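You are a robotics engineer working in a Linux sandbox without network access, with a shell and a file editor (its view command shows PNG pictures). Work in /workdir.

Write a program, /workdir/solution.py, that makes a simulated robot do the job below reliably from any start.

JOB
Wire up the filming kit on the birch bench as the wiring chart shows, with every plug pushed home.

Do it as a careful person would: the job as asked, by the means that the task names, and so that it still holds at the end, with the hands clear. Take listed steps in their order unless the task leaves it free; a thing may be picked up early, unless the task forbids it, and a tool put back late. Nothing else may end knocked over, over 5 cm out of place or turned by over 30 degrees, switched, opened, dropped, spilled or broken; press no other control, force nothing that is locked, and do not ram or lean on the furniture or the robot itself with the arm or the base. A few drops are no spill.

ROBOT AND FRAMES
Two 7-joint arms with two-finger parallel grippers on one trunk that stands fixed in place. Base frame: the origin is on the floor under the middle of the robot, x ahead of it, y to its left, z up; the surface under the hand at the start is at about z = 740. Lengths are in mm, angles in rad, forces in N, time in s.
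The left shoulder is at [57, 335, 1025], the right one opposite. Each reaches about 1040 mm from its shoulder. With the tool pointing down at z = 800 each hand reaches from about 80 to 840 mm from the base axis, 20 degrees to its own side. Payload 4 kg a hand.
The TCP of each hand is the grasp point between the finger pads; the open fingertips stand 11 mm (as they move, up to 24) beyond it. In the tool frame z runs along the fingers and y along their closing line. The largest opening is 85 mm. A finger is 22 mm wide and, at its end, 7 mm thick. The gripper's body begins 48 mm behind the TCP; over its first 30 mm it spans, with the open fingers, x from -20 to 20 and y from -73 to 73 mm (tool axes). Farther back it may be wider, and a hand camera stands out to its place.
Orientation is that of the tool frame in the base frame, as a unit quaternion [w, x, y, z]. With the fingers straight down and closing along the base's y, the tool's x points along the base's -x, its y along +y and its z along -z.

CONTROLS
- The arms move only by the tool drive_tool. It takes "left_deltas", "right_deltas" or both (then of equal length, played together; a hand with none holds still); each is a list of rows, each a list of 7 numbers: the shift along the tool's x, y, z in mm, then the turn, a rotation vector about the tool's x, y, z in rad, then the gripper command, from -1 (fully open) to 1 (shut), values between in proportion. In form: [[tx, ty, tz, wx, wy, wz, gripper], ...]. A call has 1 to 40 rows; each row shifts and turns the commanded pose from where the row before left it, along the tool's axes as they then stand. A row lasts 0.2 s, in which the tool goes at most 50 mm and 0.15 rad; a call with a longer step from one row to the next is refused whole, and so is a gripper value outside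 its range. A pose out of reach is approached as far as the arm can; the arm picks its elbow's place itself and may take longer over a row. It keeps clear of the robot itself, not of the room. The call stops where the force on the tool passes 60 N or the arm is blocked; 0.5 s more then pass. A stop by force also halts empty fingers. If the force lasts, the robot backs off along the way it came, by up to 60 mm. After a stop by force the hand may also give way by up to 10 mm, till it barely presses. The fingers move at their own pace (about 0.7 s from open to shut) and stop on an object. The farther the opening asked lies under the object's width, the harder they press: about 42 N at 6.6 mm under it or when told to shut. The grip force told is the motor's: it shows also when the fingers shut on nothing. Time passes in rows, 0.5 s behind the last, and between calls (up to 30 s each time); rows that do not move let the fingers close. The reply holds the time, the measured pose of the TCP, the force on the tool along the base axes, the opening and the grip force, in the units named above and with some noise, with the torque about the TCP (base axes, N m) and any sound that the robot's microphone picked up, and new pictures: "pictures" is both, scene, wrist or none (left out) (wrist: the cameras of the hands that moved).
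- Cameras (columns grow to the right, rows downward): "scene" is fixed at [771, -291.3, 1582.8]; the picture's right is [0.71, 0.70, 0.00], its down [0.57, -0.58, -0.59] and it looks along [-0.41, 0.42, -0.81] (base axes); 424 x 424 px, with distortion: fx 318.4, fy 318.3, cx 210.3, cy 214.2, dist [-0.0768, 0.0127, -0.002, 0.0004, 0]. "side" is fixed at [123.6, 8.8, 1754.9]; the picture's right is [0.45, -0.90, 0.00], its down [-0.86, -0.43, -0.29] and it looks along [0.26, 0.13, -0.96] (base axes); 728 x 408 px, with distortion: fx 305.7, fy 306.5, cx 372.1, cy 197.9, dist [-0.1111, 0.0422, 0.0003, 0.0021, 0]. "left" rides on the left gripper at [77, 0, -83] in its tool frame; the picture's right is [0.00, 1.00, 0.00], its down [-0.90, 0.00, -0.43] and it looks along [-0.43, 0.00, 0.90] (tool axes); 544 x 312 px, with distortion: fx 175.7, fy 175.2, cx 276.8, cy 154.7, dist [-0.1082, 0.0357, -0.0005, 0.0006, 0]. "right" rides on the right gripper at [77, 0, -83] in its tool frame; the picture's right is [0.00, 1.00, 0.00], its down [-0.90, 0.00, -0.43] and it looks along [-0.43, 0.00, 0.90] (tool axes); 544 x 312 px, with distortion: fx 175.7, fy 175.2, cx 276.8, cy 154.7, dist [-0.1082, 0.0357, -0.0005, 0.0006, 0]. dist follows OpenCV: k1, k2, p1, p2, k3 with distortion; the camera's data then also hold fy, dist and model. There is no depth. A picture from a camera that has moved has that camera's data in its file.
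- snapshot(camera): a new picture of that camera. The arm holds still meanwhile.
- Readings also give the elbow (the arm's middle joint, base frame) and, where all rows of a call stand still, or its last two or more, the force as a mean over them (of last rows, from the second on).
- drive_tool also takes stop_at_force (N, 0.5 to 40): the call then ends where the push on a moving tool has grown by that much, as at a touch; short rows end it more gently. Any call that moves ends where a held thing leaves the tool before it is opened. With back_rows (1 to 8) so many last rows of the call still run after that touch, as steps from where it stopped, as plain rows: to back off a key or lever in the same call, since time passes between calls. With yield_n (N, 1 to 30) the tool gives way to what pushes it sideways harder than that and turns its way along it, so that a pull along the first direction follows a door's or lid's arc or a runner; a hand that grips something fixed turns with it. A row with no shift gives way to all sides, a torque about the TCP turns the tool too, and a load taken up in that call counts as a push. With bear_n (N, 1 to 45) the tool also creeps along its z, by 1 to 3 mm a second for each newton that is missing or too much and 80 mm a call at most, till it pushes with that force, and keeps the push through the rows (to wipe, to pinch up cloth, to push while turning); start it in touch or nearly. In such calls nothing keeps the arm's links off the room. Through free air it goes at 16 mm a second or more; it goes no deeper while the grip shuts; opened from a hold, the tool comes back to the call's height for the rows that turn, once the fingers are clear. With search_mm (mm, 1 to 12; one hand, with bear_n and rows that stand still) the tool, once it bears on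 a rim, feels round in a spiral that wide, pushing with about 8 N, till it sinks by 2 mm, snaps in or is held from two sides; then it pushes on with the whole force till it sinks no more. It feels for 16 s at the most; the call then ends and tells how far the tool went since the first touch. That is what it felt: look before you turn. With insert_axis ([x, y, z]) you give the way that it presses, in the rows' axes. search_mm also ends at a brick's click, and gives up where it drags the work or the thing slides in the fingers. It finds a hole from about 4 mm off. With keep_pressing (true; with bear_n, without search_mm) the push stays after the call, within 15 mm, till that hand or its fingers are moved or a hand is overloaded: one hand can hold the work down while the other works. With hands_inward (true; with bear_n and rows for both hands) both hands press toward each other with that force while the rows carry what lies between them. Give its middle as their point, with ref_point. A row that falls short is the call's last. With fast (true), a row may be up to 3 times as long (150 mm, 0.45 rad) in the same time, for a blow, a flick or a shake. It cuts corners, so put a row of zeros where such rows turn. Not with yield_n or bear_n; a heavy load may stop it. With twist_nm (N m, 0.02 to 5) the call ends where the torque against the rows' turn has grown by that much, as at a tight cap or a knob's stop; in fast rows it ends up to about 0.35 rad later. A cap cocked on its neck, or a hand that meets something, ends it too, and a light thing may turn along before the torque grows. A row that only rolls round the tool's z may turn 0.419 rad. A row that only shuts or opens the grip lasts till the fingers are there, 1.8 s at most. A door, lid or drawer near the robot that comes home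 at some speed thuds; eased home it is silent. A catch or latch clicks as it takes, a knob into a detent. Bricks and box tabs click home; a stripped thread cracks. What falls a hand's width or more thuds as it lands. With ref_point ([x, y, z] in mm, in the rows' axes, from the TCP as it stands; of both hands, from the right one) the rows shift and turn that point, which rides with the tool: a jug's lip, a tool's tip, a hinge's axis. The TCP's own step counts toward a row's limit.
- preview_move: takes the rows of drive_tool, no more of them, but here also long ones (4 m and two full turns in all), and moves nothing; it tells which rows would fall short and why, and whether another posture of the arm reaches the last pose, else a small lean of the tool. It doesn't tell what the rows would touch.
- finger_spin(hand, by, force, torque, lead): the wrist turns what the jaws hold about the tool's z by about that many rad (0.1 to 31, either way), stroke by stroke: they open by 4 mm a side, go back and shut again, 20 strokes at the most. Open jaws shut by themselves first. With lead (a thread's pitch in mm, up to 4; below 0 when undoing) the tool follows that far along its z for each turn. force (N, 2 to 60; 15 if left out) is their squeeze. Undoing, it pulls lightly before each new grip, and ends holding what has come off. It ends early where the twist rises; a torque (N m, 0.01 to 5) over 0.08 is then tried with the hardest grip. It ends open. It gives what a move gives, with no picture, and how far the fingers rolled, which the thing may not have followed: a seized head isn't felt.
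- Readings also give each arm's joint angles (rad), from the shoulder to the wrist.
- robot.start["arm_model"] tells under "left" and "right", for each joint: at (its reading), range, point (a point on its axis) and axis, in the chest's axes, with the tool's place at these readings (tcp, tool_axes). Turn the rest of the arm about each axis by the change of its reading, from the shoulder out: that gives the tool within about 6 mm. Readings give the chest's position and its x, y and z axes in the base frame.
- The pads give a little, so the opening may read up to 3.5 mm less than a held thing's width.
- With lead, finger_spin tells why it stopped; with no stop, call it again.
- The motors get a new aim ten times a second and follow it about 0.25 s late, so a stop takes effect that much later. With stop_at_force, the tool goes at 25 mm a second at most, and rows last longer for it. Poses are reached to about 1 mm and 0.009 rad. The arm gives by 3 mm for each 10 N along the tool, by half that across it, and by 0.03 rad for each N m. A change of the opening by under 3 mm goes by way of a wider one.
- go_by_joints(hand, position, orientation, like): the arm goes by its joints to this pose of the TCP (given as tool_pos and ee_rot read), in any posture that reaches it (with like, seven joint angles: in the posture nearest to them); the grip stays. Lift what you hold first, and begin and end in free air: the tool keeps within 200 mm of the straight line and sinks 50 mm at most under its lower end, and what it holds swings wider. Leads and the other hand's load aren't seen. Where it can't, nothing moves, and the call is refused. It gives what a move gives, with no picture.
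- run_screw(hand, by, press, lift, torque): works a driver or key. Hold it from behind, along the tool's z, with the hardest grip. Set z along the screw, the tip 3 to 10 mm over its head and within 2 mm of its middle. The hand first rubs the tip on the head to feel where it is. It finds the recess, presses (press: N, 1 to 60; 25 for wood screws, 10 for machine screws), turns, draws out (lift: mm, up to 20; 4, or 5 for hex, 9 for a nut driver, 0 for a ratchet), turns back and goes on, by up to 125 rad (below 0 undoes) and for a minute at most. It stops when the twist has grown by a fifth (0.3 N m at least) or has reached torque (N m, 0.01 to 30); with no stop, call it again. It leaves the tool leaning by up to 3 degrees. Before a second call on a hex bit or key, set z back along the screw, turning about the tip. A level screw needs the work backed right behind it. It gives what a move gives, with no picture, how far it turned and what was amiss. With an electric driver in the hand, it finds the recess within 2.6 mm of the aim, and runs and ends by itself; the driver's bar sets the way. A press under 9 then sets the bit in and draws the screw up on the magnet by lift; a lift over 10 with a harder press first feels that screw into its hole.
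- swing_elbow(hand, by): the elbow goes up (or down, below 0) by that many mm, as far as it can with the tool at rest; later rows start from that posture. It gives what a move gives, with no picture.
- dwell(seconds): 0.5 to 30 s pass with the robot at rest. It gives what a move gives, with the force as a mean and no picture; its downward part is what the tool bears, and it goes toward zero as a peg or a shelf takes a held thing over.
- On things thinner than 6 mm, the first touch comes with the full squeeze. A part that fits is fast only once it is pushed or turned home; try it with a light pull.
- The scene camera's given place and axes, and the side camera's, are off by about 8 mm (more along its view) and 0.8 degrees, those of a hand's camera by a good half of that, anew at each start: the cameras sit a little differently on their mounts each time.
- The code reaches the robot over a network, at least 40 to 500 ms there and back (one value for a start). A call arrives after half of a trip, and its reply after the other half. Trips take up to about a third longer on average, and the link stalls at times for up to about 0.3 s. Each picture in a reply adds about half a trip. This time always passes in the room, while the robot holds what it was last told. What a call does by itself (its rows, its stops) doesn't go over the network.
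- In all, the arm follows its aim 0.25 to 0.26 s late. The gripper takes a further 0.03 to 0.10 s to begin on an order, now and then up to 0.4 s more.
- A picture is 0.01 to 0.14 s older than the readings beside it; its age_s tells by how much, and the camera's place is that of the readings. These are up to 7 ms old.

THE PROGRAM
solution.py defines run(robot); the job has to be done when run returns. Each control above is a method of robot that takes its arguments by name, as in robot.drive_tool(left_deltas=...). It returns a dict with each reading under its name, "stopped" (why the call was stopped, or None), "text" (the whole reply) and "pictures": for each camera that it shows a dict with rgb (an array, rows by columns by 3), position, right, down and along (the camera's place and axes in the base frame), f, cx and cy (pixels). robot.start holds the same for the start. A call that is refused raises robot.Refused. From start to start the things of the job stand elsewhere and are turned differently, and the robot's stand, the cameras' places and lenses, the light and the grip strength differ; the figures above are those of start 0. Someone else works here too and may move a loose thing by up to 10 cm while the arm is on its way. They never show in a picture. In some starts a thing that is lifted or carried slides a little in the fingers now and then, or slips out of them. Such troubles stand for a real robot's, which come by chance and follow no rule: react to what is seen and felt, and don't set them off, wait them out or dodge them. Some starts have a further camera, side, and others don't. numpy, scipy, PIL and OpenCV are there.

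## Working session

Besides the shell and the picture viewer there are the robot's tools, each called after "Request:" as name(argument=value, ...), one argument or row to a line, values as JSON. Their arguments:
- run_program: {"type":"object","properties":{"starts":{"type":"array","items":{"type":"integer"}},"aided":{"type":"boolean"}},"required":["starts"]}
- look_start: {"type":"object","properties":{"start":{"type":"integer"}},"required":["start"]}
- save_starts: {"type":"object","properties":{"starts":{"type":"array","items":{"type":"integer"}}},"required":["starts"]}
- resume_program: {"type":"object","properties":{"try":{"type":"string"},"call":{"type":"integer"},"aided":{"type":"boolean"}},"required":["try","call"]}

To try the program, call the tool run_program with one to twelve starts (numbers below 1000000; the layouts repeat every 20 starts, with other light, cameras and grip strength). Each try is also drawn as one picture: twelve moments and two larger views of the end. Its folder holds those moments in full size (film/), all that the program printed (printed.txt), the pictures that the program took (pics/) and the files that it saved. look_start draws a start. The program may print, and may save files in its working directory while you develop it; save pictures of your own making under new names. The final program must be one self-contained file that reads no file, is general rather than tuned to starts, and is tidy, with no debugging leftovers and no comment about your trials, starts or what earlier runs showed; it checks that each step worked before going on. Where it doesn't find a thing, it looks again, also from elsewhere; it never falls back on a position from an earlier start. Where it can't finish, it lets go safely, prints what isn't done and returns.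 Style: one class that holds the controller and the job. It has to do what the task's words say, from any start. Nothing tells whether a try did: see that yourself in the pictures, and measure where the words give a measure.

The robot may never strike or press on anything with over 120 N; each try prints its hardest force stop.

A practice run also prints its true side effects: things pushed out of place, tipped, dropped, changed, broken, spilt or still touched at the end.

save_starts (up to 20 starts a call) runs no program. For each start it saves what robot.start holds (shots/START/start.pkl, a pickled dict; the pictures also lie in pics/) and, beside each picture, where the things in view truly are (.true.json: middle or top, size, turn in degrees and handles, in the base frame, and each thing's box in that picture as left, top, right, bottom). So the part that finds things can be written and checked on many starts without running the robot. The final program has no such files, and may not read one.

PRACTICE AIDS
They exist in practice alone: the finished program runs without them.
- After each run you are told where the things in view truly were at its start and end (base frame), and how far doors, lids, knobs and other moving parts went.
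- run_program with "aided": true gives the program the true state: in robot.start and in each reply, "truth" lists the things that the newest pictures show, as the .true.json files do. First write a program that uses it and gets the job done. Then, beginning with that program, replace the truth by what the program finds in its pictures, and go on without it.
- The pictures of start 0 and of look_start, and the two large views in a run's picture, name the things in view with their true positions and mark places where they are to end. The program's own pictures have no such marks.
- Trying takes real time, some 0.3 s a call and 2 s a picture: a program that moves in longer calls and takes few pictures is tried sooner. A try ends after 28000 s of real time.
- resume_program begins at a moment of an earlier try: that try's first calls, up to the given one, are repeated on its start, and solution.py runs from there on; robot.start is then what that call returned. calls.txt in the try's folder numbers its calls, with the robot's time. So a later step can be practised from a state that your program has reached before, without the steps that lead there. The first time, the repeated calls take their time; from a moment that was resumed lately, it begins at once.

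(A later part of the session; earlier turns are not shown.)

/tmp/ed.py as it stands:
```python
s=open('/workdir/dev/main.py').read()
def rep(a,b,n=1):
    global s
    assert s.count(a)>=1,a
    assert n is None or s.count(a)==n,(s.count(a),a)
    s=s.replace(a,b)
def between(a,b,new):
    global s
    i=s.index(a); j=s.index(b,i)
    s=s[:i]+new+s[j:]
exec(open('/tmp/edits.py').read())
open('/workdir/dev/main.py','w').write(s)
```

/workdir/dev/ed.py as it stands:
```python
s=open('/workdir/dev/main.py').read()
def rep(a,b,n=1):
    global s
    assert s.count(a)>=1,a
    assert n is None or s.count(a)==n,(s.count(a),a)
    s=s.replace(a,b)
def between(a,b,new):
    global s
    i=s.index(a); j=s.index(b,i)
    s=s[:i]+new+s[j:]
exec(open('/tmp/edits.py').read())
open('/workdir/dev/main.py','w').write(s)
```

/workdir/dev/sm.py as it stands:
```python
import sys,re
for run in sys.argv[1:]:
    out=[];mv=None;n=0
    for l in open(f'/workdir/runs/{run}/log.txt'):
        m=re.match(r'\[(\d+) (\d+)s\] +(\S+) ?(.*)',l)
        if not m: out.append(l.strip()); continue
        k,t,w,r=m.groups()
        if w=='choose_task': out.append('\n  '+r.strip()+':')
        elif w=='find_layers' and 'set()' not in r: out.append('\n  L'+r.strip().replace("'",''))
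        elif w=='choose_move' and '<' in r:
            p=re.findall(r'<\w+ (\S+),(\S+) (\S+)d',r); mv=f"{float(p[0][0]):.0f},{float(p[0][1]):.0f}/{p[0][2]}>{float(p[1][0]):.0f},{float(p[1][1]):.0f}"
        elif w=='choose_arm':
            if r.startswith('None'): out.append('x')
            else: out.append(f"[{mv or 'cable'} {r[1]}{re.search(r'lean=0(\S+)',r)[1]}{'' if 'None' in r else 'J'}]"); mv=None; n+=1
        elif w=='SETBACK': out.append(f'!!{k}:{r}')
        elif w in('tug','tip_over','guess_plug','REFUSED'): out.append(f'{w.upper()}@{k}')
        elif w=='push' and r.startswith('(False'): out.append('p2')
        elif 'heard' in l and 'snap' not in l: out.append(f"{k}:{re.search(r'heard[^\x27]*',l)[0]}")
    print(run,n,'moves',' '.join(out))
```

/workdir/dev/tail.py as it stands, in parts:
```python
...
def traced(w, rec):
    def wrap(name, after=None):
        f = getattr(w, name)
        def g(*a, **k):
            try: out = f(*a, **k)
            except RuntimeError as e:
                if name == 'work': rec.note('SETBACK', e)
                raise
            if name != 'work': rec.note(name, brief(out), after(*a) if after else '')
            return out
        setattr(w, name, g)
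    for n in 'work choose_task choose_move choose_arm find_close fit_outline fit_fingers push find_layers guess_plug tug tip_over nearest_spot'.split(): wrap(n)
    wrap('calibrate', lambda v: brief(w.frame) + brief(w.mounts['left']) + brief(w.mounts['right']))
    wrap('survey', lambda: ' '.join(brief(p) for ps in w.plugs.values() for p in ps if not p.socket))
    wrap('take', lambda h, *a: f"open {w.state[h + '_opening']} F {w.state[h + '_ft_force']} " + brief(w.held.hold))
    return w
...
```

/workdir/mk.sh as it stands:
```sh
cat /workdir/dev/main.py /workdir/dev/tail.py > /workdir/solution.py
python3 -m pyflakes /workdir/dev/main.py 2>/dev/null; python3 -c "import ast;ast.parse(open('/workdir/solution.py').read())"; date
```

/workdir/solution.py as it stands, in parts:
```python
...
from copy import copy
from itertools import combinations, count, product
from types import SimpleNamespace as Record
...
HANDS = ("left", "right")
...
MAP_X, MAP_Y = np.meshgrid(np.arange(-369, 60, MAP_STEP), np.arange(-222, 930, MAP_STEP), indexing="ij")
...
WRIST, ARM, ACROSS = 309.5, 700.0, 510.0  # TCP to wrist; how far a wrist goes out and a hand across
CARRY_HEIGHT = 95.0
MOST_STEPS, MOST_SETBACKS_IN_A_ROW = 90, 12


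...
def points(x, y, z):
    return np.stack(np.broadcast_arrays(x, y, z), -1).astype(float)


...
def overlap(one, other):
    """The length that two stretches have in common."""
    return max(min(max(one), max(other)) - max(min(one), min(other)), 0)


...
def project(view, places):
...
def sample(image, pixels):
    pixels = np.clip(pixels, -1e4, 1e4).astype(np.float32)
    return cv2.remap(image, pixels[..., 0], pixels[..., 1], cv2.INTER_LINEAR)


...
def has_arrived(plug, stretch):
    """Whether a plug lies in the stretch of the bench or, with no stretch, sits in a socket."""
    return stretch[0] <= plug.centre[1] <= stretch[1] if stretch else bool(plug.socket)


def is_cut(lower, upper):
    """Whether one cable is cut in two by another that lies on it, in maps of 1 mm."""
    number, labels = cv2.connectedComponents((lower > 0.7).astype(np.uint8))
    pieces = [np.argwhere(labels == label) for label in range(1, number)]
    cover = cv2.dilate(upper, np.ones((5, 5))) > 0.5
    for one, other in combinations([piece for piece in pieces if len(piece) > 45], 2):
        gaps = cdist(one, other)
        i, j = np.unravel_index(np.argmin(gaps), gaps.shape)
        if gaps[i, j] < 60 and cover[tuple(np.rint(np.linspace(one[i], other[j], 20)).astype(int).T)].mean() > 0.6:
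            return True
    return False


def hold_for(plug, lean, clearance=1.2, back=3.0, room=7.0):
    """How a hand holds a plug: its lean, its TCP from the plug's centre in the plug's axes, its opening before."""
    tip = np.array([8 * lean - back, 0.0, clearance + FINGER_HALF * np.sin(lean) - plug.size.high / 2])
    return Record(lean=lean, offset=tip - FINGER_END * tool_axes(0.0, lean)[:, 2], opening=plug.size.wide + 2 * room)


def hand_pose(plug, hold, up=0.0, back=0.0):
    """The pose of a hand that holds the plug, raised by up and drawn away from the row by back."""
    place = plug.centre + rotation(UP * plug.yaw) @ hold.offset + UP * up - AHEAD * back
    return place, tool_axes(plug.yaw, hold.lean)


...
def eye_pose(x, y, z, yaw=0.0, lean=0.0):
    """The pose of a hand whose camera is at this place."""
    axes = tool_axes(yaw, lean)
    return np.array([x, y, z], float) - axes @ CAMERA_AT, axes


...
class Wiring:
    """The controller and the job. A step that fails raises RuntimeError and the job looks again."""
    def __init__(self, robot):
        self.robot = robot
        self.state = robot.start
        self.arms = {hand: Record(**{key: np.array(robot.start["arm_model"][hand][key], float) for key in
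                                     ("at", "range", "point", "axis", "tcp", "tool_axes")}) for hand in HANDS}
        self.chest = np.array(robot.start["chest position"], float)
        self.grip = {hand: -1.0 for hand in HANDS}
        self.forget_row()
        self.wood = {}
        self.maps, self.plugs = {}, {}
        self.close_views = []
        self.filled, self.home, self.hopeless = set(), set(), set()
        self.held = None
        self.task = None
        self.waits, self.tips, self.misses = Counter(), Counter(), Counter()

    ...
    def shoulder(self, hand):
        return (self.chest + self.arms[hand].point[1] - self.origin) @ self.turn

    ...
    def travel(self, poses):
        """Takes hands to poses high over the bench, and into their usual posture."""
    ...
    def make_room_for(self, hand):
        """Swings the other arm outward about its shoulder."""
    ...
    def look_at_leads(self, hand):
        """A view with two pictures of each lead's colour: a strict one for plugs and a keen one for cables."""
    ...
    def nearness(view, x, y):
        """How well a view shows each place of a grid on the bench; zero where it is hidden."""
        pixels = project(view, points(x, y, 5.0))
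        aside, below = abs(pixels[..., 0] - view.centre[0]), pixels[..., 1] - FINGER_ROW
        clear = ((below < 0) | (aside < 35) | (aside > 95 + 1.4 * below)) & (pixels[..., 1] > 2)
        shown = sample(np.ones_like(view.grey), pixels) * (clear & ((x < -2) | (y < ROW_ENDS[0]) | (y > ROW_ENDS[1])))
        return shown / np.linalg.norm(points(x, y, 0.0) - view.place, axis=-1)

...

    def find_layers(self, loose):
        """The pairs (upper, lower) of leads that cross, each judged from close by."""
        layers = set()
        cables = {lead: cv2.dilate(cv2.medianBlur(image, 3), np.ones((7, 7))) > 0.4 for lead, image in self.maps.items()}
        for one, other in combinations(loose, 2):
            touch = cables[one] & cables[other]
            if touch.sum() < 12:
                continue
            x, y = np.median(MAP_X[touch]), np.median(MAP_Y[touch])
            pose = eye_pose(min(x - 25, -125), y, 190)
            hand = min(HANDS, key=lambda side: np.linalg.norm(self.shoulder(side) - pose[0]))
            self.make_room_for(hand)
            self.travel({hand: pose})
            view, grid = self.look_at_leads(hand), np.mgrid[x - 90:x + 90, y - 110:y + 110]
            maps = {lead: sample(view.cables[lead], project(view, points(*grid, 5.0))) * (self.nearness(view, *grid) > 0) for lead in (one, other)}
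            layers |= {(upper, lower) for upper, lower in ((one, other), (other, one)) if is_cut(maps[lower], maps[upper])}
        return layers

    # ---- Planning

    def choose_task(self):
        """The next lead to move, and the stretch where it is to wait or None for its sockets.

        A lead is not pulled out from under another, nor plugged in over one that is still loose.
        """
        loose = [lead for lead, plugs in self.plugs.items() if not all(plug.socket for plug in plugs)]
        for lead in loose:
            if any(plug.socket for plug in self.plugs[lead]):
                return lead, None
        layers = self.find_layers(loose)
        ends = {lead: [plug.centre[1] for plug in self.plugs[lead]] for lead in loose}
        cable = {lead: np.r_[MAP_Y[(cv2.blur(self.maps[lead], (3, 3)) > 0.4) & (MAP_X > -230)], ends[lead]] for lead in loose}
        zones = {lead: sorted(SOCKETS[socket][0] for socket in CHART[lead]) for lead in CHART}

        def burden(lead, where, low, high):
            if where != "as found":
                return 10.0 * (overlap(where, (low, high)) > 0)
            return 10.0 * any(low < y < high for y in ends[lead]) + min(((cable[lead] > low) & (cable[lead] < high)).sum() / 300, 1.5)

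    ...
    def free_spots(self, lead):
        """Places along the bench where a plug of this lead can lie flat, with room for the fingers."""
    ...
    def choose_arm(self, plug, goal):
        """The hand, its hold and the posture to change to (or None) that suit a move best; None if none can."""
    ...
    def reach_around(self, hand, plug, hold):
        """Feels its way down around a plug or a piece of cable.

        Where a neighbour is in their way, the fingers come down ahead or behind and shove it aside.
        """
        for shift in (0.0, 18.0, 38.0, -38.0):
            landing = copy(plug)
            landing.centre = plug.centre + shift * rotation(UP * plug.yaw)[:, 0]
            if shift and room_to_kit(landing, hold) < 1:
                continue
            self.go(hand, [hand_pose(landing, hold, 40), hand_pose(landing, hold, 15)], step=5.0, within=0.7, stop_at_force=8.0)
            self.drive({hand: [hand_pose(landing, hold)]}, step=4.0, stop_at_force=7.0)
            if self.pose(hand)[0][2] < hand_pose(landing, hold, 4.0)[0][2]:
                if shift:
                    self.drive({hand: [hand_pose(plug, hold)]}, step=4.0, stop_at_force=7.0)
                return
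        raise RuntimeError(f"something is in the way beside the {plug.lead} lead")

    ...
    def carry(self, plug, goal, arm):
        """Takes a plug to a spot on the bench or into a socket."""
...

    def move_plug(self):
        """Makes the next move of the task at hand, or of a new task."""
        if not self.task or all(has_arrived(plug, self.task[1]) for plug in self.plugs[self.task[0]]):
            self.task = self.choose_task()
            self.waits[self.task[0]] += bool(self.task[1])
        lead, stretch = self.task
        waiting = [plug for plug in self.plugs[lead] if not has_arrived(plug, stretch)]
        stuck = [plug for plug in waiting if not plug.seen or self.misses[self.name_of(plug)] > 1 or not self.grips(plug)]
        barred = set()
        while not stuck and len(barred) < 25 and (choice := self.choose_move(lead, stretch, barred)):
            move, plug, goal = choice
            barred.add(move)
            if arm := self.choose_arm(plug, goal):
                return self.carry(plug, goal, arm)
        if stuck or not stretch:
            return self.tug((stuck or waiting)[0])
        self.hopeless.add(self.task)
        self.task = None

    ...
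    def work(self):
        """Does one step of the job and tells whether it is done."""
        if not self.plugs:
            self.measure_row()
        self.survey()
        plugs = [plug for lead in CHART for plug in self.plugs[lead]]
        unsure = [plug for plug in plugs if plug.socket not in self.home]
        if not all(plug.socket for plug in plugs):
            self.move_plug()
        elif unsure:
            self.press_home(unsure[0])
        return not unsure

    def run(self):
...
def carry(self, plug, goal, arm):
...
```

```bash
cd /workdir && cat > /tmp/edits.py <<'E'
between('def is_cut(','def hold_for(','''def cuts(lower, upper):
    """The places where one cable is cut in two by another that lies on it, in maps of 1 mm."""
    number, labels = cv2.connectedComponents((lower > 0.7).astype(np.uint8))
    pieces = [np.argwhere(labels == label) for label in range(1, number)]
    cover = cv2.dilate(upper, np.ones((5, 5))) > 0.5
    for one, other in combinations([piece for piece in pieces if len(piece) > 45], 2):
        gaps = cdist(one, other)
        i, j = np.unravel_index(np.argmin(gaps), gaps.shape)
        gap = np.rint(np.linspace(one[i], other[j], 20)).astype(int)
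        if gaps[i, j] < 60 and cover[tuple(gap.T)].mean() > 0.6:
            yield gap.mean(0)


''')
between('    def find_layers(','    # ---- Planning','''    def find_crossings(self, pair, x, y):
        """Looks at two leads around a place from close by; yields (upper, lower) and x of each crossing."""
        pose = eye_pose(np.clip(x - 25, NEAREST_EYE - self.origin[0], -125), y, 190)
        hand = min(HANDS, key=lambda side: np.linalg.norm(self.shoulder(side) - pose[0]))
        self.make_room_for(hand)
        self.travel({hand: pose})
        view, grid = self.look_at_leads(hand), np.mgrid[x - 90:x + 90, y - 110:y + 110]
        pixels, shown = project(view, points(*grid, 5.0)), self.nearness(view, *grid) > 0
        maps = {lead: sample(view.cables[lead], pixels) * shown for lead in pair}
        for upper, lower in permutations(pair):
            for row, _ in cuts(maps[lower], maps[upper]):
                yield (upper, lower), x - 90 + row

    def find_layers(self, loose):
        """For each pair (upper, lower) of leads that cross, the x of the crossing nearest to the row."""
        layers = {}
        cables = {lead: cv2.dilate(cv2.medianBlur(image, 3), np.ones((7, 7))) > 0.4 for lead, image in self.maps.items()}
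        for pair in combinations(loose, 2):
            touch = cables[pair[0]] & cables[pair[1]] & (MAP_X < -15)
            ends = [[plug.centre[1] for plug in self.plugs[lead]] for lead in pair]
            if touch.sum() >= 12:
                front, y = np.median(MAP_X[touch]), np.median(MAP_Y[touch])
            elif overlap(*ends):
                front, y = -320.0, np.median(ends)
            else:
                continue
            for x in (front, front - 100) if front > -260 else (front,):
                for order, place in self.find_crossings(pair, x, y):
                    layers[order] = max(place, layers.get(order, place))
        return layers

''')
rep("from itertools import combinations, count, product","from itertools import combinations, count, permutations, product")
rep("CARRY_HEIGHT = 95.0\n","CARRY_HEIGHT = 95.0\nNEAREST_EYE = 260.0  # a hand camera that looks down stays this far ahead of the robot\n")
between('    def choose_task(self):','        ends = {lead','''    def choose_task(self, loose, layers):
        """The next lead to move, and the stretch where it is to wait or None for its sockets.

        A lead is not pulled out from under another, nor plugged in over one that is still loose.
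        """
''')
rep("return 10.0 * (overlap(where","return 25.0 * (overlap(where")
rep("return 10.0 * any(low < y","return 25.0 * any(low < y")
rep("hand_pose(landing, hold, 4.0)","hand_pose(landing, hold, 3.0)")
between('    def move_plug(self):','        lead, stretch = self.task','''    def unhook(self, upper, lower):
        """Frees two leads that are hooked round each other: lifts the end that lies on top into the other's loop."""
        self.unhooked[upper] += 1
        middle = np.mean([plug.centre[1] for plug in self.plugs[lower]])
        plug = min(self.plugs[upper], key=lambda plug: abs(plug.centre[1] - middle))
        for goal in sorted(self.free_spots(upper), key=lambda spot: abs(spot.centre[1] - middle))[:3]:
            if arm := self.choose_arm(plug, goal):
                return self.carry(plug, goal, arm)

    def begin_task(self):
        """Takes up a lead that is half plugged in, else unhooks leads, else chooses among the loose ones."""
        self.task = None
        loose = [lead for lead, plugs in self.plugs.items() if not all(plug.socket for plug in plugs)]
        for lead in loose:
            if any(plug.socket for plug in self.plugs[lead]):
                self.task = lead, None
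                return
        layers = self.find_layers(loose)
        for (upper, lower), x in layers.items():
            if x > layers.get((lower, upper), np.inf) + 10 and self.unhooked[upper] < 3:
                return self.unhook(upper, lower)
        self.task = self.choose_task(loose, layers)
        self.waits[self.task[0]] += bool(self.task[1])

    def move_plug(self):
        """Makes the next move of the task at hand."""
''')
rep('''        if not all(plug.socket for plug in plugs):
            self.move_plug()
''','''        if not all(plug.socket for plug in plugs):
            if not self.task or all(has_arrived(plug, self.task[1]) for plug in self.plugs[self.task[0]]):
                self.begin_task()
            if self.task:
                self.move_plug()
''')
rep("self.waits, self.tips, self.misses = Counter(), Counter(), Counter()","self.waits, self.tips, self.unhooked, self.misses = Counter(), Counter(), Counter(), Counter()")
E
python3 dev/ed.py && sed -i 's/find_layers guess_plug/find_layers unhook guess_plug/' dev/tail.py && python3 - <<'E'
p='/workdir/dev/sm.py'; s=open(p).read()
s=s.replace("w=='find_layers' and 'set()' not in r: out.append('\\n  L'+r.strip().replace(\"'\",''))","w=='find_layers' and 'set()' not in r and '{}' not in r: out.append('\\n  L'+re.sub(r\"'|np.float64|\\.\\d+\",'',r.strip()))").replace("w in('tug',","w in('unhook','tug',")
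open(p,'w').write(s)
E
cat > dev/t_first.py <<'E'

# ---------------- dev test: stop after the first look at the crossings
class Stop(Exception): pass
def move_plug(self): raise Stop
Wiring.move_plug = move_plug
_run = Wiring.run
def _r(self):
    try: _run(self)
    except Stop: pass
Wiring.run = _r
E
sh mk.sh && cat dev/t_first.py >> solution.py
```

```text
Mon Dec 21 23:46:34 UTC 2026
```

Request:
run_program(
  starts=[13,33,12,5,0,14,18,9,3,8,11,4],
)

```text
start 13: the program ran to its end; ended at 84 s after 43 calls; force stops 0; side effects: none; picture: runs/019_start13/film.png
truly, at the start (base frame, mm): red lead middle [379.0, 331.0, 743.0]; red plug middle [489.0, 404.0, 746.0], turned -82.0 degrees; red plug middle [499.0, 291.0, 746.0], turned -78.0 degrees; white lead middle [377.0, 248.0, 743.0]; white plug middle [507.0, 246.0, 746.0], turned -116.0 degrees; white plug middle [451.0, 148.0, 746.0], turned -116.0 degrees; blue lead middle [436.0, -23.0, 743.0]; blue plug middle [529.0, 62.0, 746.0], turned -74.0 degrees; blue plug middle [561.0, -46.0, 746.0], turned -74.0 degrees; yellow lead middle [501.0, -149.0, 742.0]; yellow plug middle [616.0, -96.0, 745.0], turned -92.0 degrees; yellow plug middle [613.0, -208.0, 745.0], turned -92.0 degrees
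truly, at the end (base frame, mm): red lead middle [436.0, 265.0, 743.0]; red plug middle [493.0, 404.0, 746.0], turned -55.0 degrees; red plug middle [583.0, 205.0, 746.0], turned -90.0 degrees; white lead middle [377.0, 247.0, 743.0]; white plug middle [507.0, 246.0, 746.0], turned -116.0 degrees; white plug middle [451.0, 148.0, 746.0], turned -116.0 degrees; blue lead middle [436.0, -23.0, 743.0]; blue plug middle [529.0, 62.0, 746.0], turned -74.0 degrees; blue plug middle [561.0, -46.0, 746.0], turned -74.0 degrees; yellow lead middle [501.0, -149.0, 742.0]; yellow plug middle [616.0, -96.0, 745.0], turned -92.0 degrees; yellow plug middle [613.0, -208.0, 745.0], turned -92.0 degrees

start 33: the program ran to its end; ended at 88 s after 42 calls; force stops 0; side effects: none; picture: runs/019_start33/film.png
truly, at the start (base frame, mm): red lead middle [379.0, 331.0, 743.0]; red plug middle [489.0, 403.0, 746.0], turned -82.0 degrees; red plug middle [499.0, 291.0, 746.0], turned -78.0 degrees; white lead middle [377.0, 248.0, 743.0]; white plug middle [507.0, 245.0, 746.0], turned -116.0 degrees; white plug middle [451.0, 148.0, 746.0], turned -116.0 degrees; blue lead middle [436.0, -24.0, 743.0]; blue plug middle [529.0, 62.0, 746.0], turned -74.0 degrees; blue plug middle [561.0, -46.0, 746.0], turned -74.0 degrees; yellow lead middle [500.0, -149.0, 742.0]; yellow plug middle [615.0, -97.0, 745.0], turned -92.0 degrees; yellow plug middle [612.0, -209.0, 745.0], turned -92.0 degrees
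truly, at the end (base frame, mm): red lead middle [437.0, 265.0, 743.0]; red plug middle [493.0, 403.0, 746.0], turned -55.0 degrees; red plug middle [583.0, 205.0, 746.0], turned -90.0 degrees; white lead middle [377.0, 247.0, 743.0]; white plug middle [507.0, 245.0, 746.0], turned -116.0 degrees; white plug middle [451.0, 148.0, 746.0], turned -116.0 degrees; blue lead middle [436.0, -24.0, 743.0]; blue plug middle [529.0, 62.0, 746.0], turned -74.0 degrees; blue plug middle [561.0, -46.0, 746.0], turned -74.0 degrees; yellow lead middle [500.0, -149.0, 742.0]; yellow plug middle [615.0, -97.0, 745.0], turned -92.0 degrees; yellow plug middle [612.0, -209.0, 745.0], turned -92.0 degrees

start 12: the program ran to its end; ended at 32 s after 26 calls; force stops 0; side effects: none; picture: runs/019_start12/film.png
truly, at the start (base frame, mm): red lead middle [393.0, 267.0, 744.0]; red plug middle [491.0, 354.0, 746.0], turned -71.0 degrees; red plug middle [518.0, 249.0, 746.0], turned -73.0 degrees; white lead middle [456.0, 165.0, 743.0]; white plug middle [582.0, 182.0, 746.0], turned -110.0 degrees; white plug middle [546.0, 75.0, 746.0], turned -108.0 degrees; blue lead middle [407.0, -87.0, 743.0]; blue plug middle [497.0, 3.0, 746.0], turned -71.0 degrees; blue plug middle [533.0, -103.0, 746.0], turned -71.0 degrees; yellow lead middle [511.0, -187.0, 742.0]; yellow plug middle [628.0, -140.0, 745.0], turned -94.0 degrees; yellow plug middle [620.0, -252.0, 745.0], turned -94.0 degrees
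truly, at the end (base frame, mm): red lead middle [393.0, 267.0, 744.0]; red plug middle [491.0, 354.0, 746.0], turned -71.0 degrees; red plug middle [518.0, 249.0, 746.0], turned -73.0 degrees; white lead middle [456.0, 165.0, 743.0]; white plug middle [582.0, 182.0, 746.0], turned -110.0 degrees; white plug middle [546.0, 75.0, 746.0], turned -108.0 degrees; blue lead middle [407.0, -87.0, 743.0]; blue plug middle [497.0, 3.0, 746.0], turned -71.0 degrees; blue plug middle [533.0, -103.0, 746.0], turned -71.0 degrees; yellow lead middle [511.0, -187.0, 742.0]; yellow plug middle [628.0, -140.0, 745.0], turned -94.0 degrees; yellow plug middle [620.0, -252.0, 745.0], turned -94.0 degrees

start 5: the program ran to its end; ended at 50 s after 23 calls; force stops 0; side effects: none; picture: runs/019_start5/film.png
truly, at the start (base frame, mm): red lead middle [347.0, 231.0, 743.0]; red plug middle [474.0, 254.0, 746.0], turned -105.0 degrees; red plug middle [444.0, 146.0, 746.0], turned -105.0 degrees; white lead middle [278.0, -122.0, 743.0]; white plug middle [379.0, -62.0, 746.0], turned -93.0 degrees; white plug middle [404.0, -174.0, 746.0], turned -87.0 degrees; blue lead middle [294.0, -124.0, 745.0]; blue plug middle [420.0, -132.0, 746.0], turned -122.0 degrees; blue plug middle [364.0, -230.0, 746.0], turned -117.0 degrees; yellow lead middle [316.0, -365.0, 742.0]; yellow plug middle [439.0, -335.0, 745.0], turned -102.0 degrees; yellow plug middle [415.0, -445.0, 745.0], turned -102.0 degrees; wiring chart middle [790.0, -31.0, 978.0], turned -89.0 degrees
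truly, at the end (base frame, mm): red lead middle [347.0, 231.0, 743.0]; red plug middle [474.0, 254.0, 746.0], turned -105.0 degrees; red plug middle [444.0, 146.0, 746.0], turned -105.0 degrees; white lead middle [278.0, -122.0, 743.0]; white plug middle [379.0, -62.0, 746.0], turned -93.0 degrees; white plug middle [404.0, -174.0, 746.0], turned -87.0 degrees; blue lead middle [294.0, -124.0, 745.0]; blue plug middle [420.0, -132.0, 746.0], turned -122.0 degrees; blue plug middle [364.0, -230.0, 746.0], turned -117.0 degrees; yellow lead middle [316.0, -365.0, 742.0]; yellow plug middle [439.0, -335.0, 745.0], turned -102.0 degrees; yellow plug middle [415.0, -445.0, 745.0], turned -102.0 degrees

start 0: the program ran to its end; ended at 27 s after 20 calls; force stops 0; side effects: none; picture: runs/019_start0/film.png
truly, at the start (base frame, mm): red lead middle [372.0, 325.0, 743.0]; red plug middle [449.0, 428.0, 746.0], turned -62.0 degrees; red plug middle [501.0, 329.0, 746.0], turned -62.0 degrees; white lead middle [300.0, 89.0, 743.0]; white plug middle [406.0, 157.0, 746.0], turned -82.0 degrees; white plug middle [420.0, 47.0, 746.0], turned -87.0 degrees; blue lead middle [296.0, 69.0, 744.0]; blue plug middle [420.0, 95.0, 746.0], turned -104.0 degrees; blue plug middle [392.0, -13.0, 746.0], turned -104.0 degrees; yellow lead middle [310.0, -149.0, 742.0]; yellow plug middle [412.0, -75.0, 745.0], turned -80.0 degrees; yellow plug middle [431.0, -185.0, 745.0], turned -80.0 degrees; wiring chart middle [787.0, 158.0, 978.0], turned -89.0 degrees
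truly, at the end (base frame, mm): red lead middle [372.0, 325.0, 743.0]; red plug middle [449.0, 428.0, 746.0], turned -62.0 degrees; red plug middle [501.0, 329.0, 746.0], turned -62.0 degrees; white lead middle [300.0, 89.0, 743.0]; white plug middle [406.0, 157.0, 746.0], turned -82.0 degrees; white plug middle [420.0, 47.0, 746.0], turned -87.0 degrees; blue lead middle [296.0, 69.0, 744.0]; blue plug middle [420.0, 95.0, 746.0], turned -104.0 degrees; blue plug middle [392.0, -13.0, 746.0], turned -104.0 degrees; yellow lead middle [310.0, -149.0, 742.0]; yellow plug middle [412.0, -75.0, 745.0], turned -80.0 degrees; yellow plug middle [431.0, -185.0, 745.0], turned -80.0 degrees

start 14: the program ran to its end; ended at 48 s after 28 calls; force stops 0; side effects: none; picture: runs/019_start14/film.png
truly, at the start (base frame, mm): red lead middle [446.0, 341.0, 743.0]; red plug middle [575.0, 341.0, 746.0], turned -116.0 degrees; red plug middle [527.0, 240.0, 746.0], turned -116.0 degrees; white lead middle [341.0, 1.0, 743.0]; white plug middle [415.0, 104.0, 746.0], turned -62.0 degrees; white plug middle [468.0, 5.0, 746.0], turned -62.0 degrees; blue lead middle [405.0, -255.0, 744.0]; blue plug middle [514.0, -182.0, 746.0], turned -79.0 degrees; blue plug middle [520.0, -293.0, 746.0], turned -80.0 degrees; yellow lead middle [471.0, -291.0, 742.0]; yellow plug middle [590.0, -243.0, 745.0], turned -94.0 degrees; yellow plug middle [579.0, -355.0, 745.0], turned -94.0 degrees; wiring chart middle [884.0, 20.0, 978.0], turned -90.0 degrees
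truly, at the end (base frame, mm): red lead middle [446.0, 341.0, 743.0]; red plug middle [575.0, 341.0, 746.0], turned -116.0 degrees; red plug middle [527.0, 240.0, 746.0], turned -116.0 degrees; white lead middle [341.0, 1.0, 743.0]; white plug middle [415.0, 104.0, 746.0], turned -62.0 degrees; white plug middle [468.0, 5.0, 746.0], turned -62.0 degrees; blue lead middle [405.0, -255.0, 744.0]; blue plug middle [514.0, -182.0, 746.0], turned -79.0 degrees; blue plug middle [520.0, -293.0, 746.0], turned -80.0 degrees; yellow lead middle [471.0, -291.0, 742.0]; yellow plug middle [590.0, -243.0, 745.0], turned -94.0 degrees; yellow plug middle [579.0, -355.0, 745.0], turned -94.0 degrees

start 18: the program ran to its end; ended at 73 s after 23 calls; force stops 0; side effects: none; picture: runs/019_start18/film.png
truly, at the start (base frame, mm): red lead middle [337.0, 224.0, 743.0]; red plug middle [464.0, 246.0, 746.0], turned -106.0 degrees; red plug middle [433.0, 138.0, 746.0], turned -106.0 degrees; white lead middle [299.0, -94.0, 744.0]; white plug middle [418.0, -52.0, 746.0], turned -97.0 degrees; white plug middle [406.0, -163.0, 746.0], turned -96.0 degrees; blue lead middle [389.0, -182.0, 743.0]; blue plug middle [485.0, -99.0, 746.0], turned -76.0 degrees; blue plug middle [513.0, -208.0, 746.0], turned -75.0 degrees; yellow lead middle [442.0, -466.0, 742.0]; yellow plug middle [517.0, -364.0, 745.0], turned -62.0 degrees; yellow plug middle [569.0, -463.0, 745.0], turned -62.0 degrees
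truly, at the end (base frame, mm): red lead middle [337.0, 224.0, 743.0]; red plug middle [464.0, 246.0, 746.0], turned -106.0 degrees; red plug middle [433.0, 138.0, 746.0], turned -106.0 degrees; white lead middle [299.0, -94.0, 744.0]; white plug middle [418.0, -52.0, 746.0], turned -97.0 degrees; white plug middle [406.0, -163.0, 746.0], turned -96.0 degrees; blue lead middle [389.0, -182.0, 743.0]; blue plug middle [485.0, -99.0, 746.0], turned -76.0 degrees; blue plug middle [513.0, -208.0, 746.0], turned -75.0 degrees; yellow lead middle [442.0, -466.0, 742.0]; yellow plug middle [517.0, -364.0, 745.0], turned -62.0 degrees; yellow plug middle [569.0, -463.0, 745.0], turned -62.0 degrees

start 9: the program ran to its end; ended at 64 s after 23 calls; force stops 0; side effects: none; picture: runs/019_start9/film.png
truly, at the start (base frame, mm): red lead middle [365.0, 257.0, 743.0]; red plug middle [494.0, 254.0, 746.0], turned -117.0 degrees; red plug middle [443.0, 154.0, 746.0], turned -117.0 degrees; white lead middle [406.0, 61.0, 743.0]; white plug middle [532.0, 66.0, 746.0], turned -114.0 degrees; white plug middle [488.0, -36.0, 746.0], turned -114.0 degrees; blue lead middle [429.0, -138.0, 744.0]; blue plug middle [541.0, -78.0, 746.0], turned -88.0 degrees; blue plug middle [545.0, -190.0, 746.0], turned -88.0 degrees; yellow lead middle [336.0, -173.0, 742.0]; yellow plug middle [458.0, -138.0, 745.0], turned -100.0 degrees; yellow plug middle [438.0, -248.0, 745.0], turned -100.0 degrees; wiring chart middle [886.0, 35.0, 978.0], turned -92.0 degrees
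truly, at the end (base frame, mm): red lead middle [365.0, 257.0, 743.0]; red plug middle [494.0, 254.0, 746.0], turned -117.0 degrees; red plug middle [443.0, 154.0, 746.0], turned -117.0 degrees; white lead middle [406.0, 61.0, 743.0]; white plug middle [532.0, 66.0, 746.0], turned -114.0 degrees; white plug middle [488.0, -36.0, 746.0], turned -114.0 degrees; blue lead middle [429.0, -138.0, 744.0]; blue plug middle [541.0, -78.0, 746.0], turned -88.0 degrees; blue plug middle [545.0, -190.0, 746.0], turned -88.0 degrees; yellow lead middle [336.0, -173.0, 742.0]; yellow plug middle [458.0, -138.0, 745.0], turned -100.0 degrees; yellow plug middle [438.0, -248.0, 745.0], turned -100.0 degrees

start 3: the program ran to its end; ended at 28 s after 21 calls; force stops 0; side effects: none; picture: runs/019_start3/film.png
truly, at the start (base frame, mm): red lead middle [388.0, 306.0, 740.0]; red plug middle [501.0, 368.0, 746.0], turned -87.0 degrees; red plug middle [507.0, 256.0, 746.0], turned -87.0 degrees; white lead middle [534.0, 69.0, 743.0]; white plug middle [646.0, 123.0, 746.0], turned -89.0 degrees; white plug middle [649.0, 11.0, 746.0], turned -89.0 degrees; blue lead middle [550.0, -17.0, 744.0]; blue plug middle [647.0, 65.0, 746.0], turned -76.0 degrees; blue plug middle [673.0, -44.0, 746.0], turned -77.0 degrees; yellow lead middle [554.0, -284.0, 742.0]; yellow plug middle [628.0, -182.0, 745.0], turned -62.0 degrees; yellow plug middle [681.0, -281.0, 745.0], turned -62.0 degrees
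truly, at the end (base frame, mm): red lead middle [388.0, 306.0, 740.0]; red plug middle [501.0, 368.0, 746.0], turned -87.0 degrees; red plug middle [507.0, 256.0, 746.0], turned -87.0 degrees; white lead middle [534.0, 69.0, 743.0]; white plug middle [646.0, 123.0, 746.0], turned -89.0 degrees; white plug middle [649.0, 11.0, 746.0], turned -89.0 degrees; blue lead middle [550.0, -17.0, 744.0]; blue plug middle [647.0, 65.0, 746.0], turned -76.0 degrees; blue plug middle [673.0, -44.0, 746.0], turned -77.0 degrees; yellow lead middle [554.0, -284.0, 742.0]; yellow plug middle [628.0, -182.0, 745.0], turned -62.0 degrees; yellow plug middle [681.0, -281.0, 745.0], turned -62.0 degrees

start 8: the program ran to its end; ended at 60 s after 23 calls; force stops 0; side effects: none; picture: runs/019_start8/film.png
truly, at the start (base frame, mm): red lead middle [450.0, 278.0, 743.0]; red plug middle [579.0, 282.0, 746.0], turned -114.0 degrees; red plug middle [533.0, 179.0, 746.0], turned -114.0 degrees; white lead middle [401.0, 52.0, 743.0]; white plug middle [523.0, 86.0, 746.0], turned -101.0 degrees; white plug middle [503.0, -25.0, 746.0], turned -100.0 degrees; blue lead middle [494.0, -46.0, 743.0]; blue plug middle [621.0, -50.0, 746.0], turned -118.0 degrees; blue plug middle [568.0, -149.0, 746.0], turned -118.0 degrees; yellow lead middle [437.0, -322.0, 742.0]; yellow plug middle [547.0, -260.0, 745.0], turned -86.0 degrees; yellow plug middle [554.0, -372.0, 745.0], turned -86.0 degrees
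truly, at the end (base frame, mm): red lead middle [450.0, 278.0, 743.0]; red plug middle [579.0, 282.0, 746.0], turned -114.0 degrees; red plug middle [533.0, 179.0, 746.0], turned -114.0 degrees; white lead middle [401.0, 52.0, 743.0]; white plug middle [523.0, 86.0, 746.0], turned -101.0 degrees; white plug middle [503.0, -25.0, 746.0], turned -100.0 degrees; blue lead middle [494.0, -46.0, 743.0]; blue plug middle [621.0, -50.0, 746.0], turned -118.0 degrees; blue plug middle [568.0, -149.0, 746.0], turned -118.0 degrees; yellow lead middle [437.0, -322.0, 742.0]; yellow plug middle [547.0, -260.0, 745.0], turned -86.0 degrees; yellow plug middle [554.0, -372.0, 745.0], turned -86.0 degrees

start 11: the program ran to its end; ended at 68 s after 23 calls; force stops 0; side effects: none; picture: runs/019_start11/film.png
truly, at the start (base frame, mm): red lead middle [506.0, 76.0, 743.0]; red plug middle [583.0, 179.0, 746.0], turned -62.0 degrees; red plug middle [635.0, 80.0, 746.0], turned -62.0 degrees; white lead middle [423.0, -133.0, 743.0]; white plug middle [480.0, -20.0, 746.0], turned -53.0 degrees; white plug middle [547.0, -109.0, 746.0], turned -53.0 degrees; blue lead middle [536.0, -112.0, 743.0]; blue plug middle [660.0, -84.0, 746.0], turned -103.0 degrees; blue plug middle [634.0, -193.0, 746.0], turned -103.0 degrees; yellow lead middle [478.0, -330.0, 742.0]; yellow plug middle [571.0, -243.0, 745.0], turned -73.0 degrees; yellow plug middle [603.0, -350.0, 745.0], turned -73.0 degrees
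truly, at the end (base frame, mm): red lead middle [506.0, 76.0, 743.0]; red plug middle [583.0, 179.0, 746.0], turned -62.0 degrees; red plug middle [635.0, 80.0, 746.0], turned -62.0 degrees; white lead middle [423.0, -133.0, 743.0]; white plug middle [480.0, -20.0, 746.0], turned -53.0 degrees; white plug middle [547.0, -109.0, 746.0], turned -53.0 degrees; blue lead middle [536.0, -112.0, 743.0]; blue plug middle [660.0, -84.0, 746.0], turned -103.0 degrees; blue plug middle [634.0, -193.0, 746.0], turned -103.0 degrees; yellow lead middle [478.0, -330.0, 742.0]; yellow plug middle [571.0, -243.0, 745.0], turned -73.0 degrees; yellow plug middle [603.0, -350.0, 745.0], turned -73.0 degrees

start 4: the program ran to its end; ended at 33 s after 22 calls; force stops 0; side effects: none; picture: runs/019_start4/film.png
truly, at the start (base frame, mm): red lead middle [361.0, 234.0, 743.0]; red plug middle [489.0, 239.0, 746.0], turned -113.0 degrees; red plug middle [445.0, 136.0, 746.0], turned -113.0 degrees; white lead middle [247.0, 77.0, 743.0]; white plug middle [370.0, 108.0, 746.0], turned -102.0 degrees; white plug middle [347.0, -1.0, 746.0], turned -102.0 degrees; blue lead middle [372.0, -23.0, 743.0]; blue plug middle [498.0, -19.0, 746.0], turned -115.0 degrees; blue plug middle [453.0, -120.0, 746.0], turned -114.0 degrees; yellow lead middle [273.0, -257.0, 742.0]; yellow plug middle [398.0, -234.0, 745.0], turned -106.0 degrees; yellow plug middle [367.0, -342.0, 745.0], turned -106.0 degrees; wiring chart middle [787.0, 27.0, 978.0], turned -88.0 degrees
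truly, at the end (base frame, mm): red lead middle [361.0, 234.0, 743.0]; red plug middle [489.0, 239.0, 746.0], turned -113.0 degrees; red plug middle [445.0, 136.0, 746.0], turned -113.0 degrees; white lead middle [247.0, 77.0, 743.0]; white plug middle [370.0, 108.0, 746.0], turned -102.0 degrees; white plug middle [347.0, -1.0, 746.0], turned -102.0 degrees; blue lead middle [372.0, -23.0, 743.0]; blue plug middle [498.0, -19.0, 746.0], turned -115.0 degrees; blue plug middle [453.0, -120.0, 746.0], turned -114.0 degrees; yellow lead middle [273.0, -257.0, 742.0]; yellow plug middle [398.0, -234.0, 745.0], turned -106.0 degrees; yellow plug middle [367.0, -342.0, 745.0], turned -106.0 degrees
```

```bash
cd /workdir; ls runs | tail -30; grep -E "find_layers|choose_task|unhook" runs/019_*/log.txt | cut -c1-260 | head -80
```

```text
014_start28
015_start30
015_start31
015_start32
015_start33
015_start34
015_start35
015_start36
015_start37
015_start38
015_start39
016_start4
016_start7
017_start13
017_start19
018_start0
018_start13
018_start7
019_start0
019_start11
019_start12
019_start13
019_start14
019_start18
019_start3
019_start33
019_start4
019_start5
019_start8
019_start9
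runs/019_start0/log.txt:[20 27s] find_layers {('blue', 'white'): np.float64(-282.0)} 
runs/019_start0/log.txt:[20 27s] choose_task (red (635 770)) 
runs/019_start11/log.txt:[23 68s] find_layers {('white', 'blue'): np.float64(-225.5)} 
runs/019_start11/log.txt:[23 68s] choose_task (red (635 770)) 
runs/019_start12/log.txt:[26 32s] find_layers {('red', 'white'): np.float64(-232.0)} 
runs/019_start12/log.txt:[26 32s] choose_task (blue (635 770)) 
runs/019_start13/log.txt:[22 49s] find_layers {('red', 'white'): np.float64(-229.75), ('white', 'red'): np.float64(-340.75)} 
runs/019_start13/log.txt:[37 73s] unhook None 
runs/019_start13/log.txt:[43 83s] find_layers {('white', 'red'): np.float64(-280.0)} 
runs/019_start13/log.txt:[43 83s] choose_task (blue (635 770)) 
runs/019_start14/log.txt:[28 48s] find_layers {('blue', 'yellow'): np.float64(-210.5)} 
runs/019_start14/log.txt:[28 48s] choose_task (white (280 410)) 
runs/019_start18/log.txt:[23 73s] find_layers {('white', 'blue'): np.float64(-234.5)} 
runs/019_start18/log.txt:[23 73s] choose_task (yellow (-180 -55)) 
runs/019_start3/log.txt:[21 28s] find_layers {('blue', 'white'): np.float64(-215.5)} 
runs/019_start3/log.txt:[21 28s] choose_task (red (635 770)) 
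runs/019_start33/log.txt:[23 51s] find_layers {('red', 'white'): np.float64(-229.5), ('white', 'red'): np.float64(-340.0)} 
runs/019_start33/log.txt:[36 75s] unhook None 
runs/019_start33/log.txt:[42 87s] find_layers {('white', 'red'): np.float64(-280.5)} 
runs/019_start33/log.txt:[42 87s] choose_task (blue (635 770)) 
runs/019_start4/log.txt:[22 32s] find_layers {('white', 'blue'): np.float64(-208.0)} 
runs/019_start4/log.txt:[22 32s] choose_task (yellow (-180 -55)) 
runs/019_start5/log.txt:[23 50s] find_layers {('blue', 'white'): np.float64(-237.0)} 
runs/019_start5/log.txt:[23 50s] choose_task (red (635 770)) 
runs/019_start8/log.txt:[23 60s] find_layers {('white', 'blue'): np.float64(-232.0)} 
runs/019_start8/log.txt:[23 60s] choose_task (yellow (-180 -55)) 
runs/019_start9/log.txt:[23 63s] find_layers {('blue', 'yellow'): np.float64(-251.0)} 
runs/019_start9/log.txt:[23 63s] choose_task (white (-180 -55)) 
```

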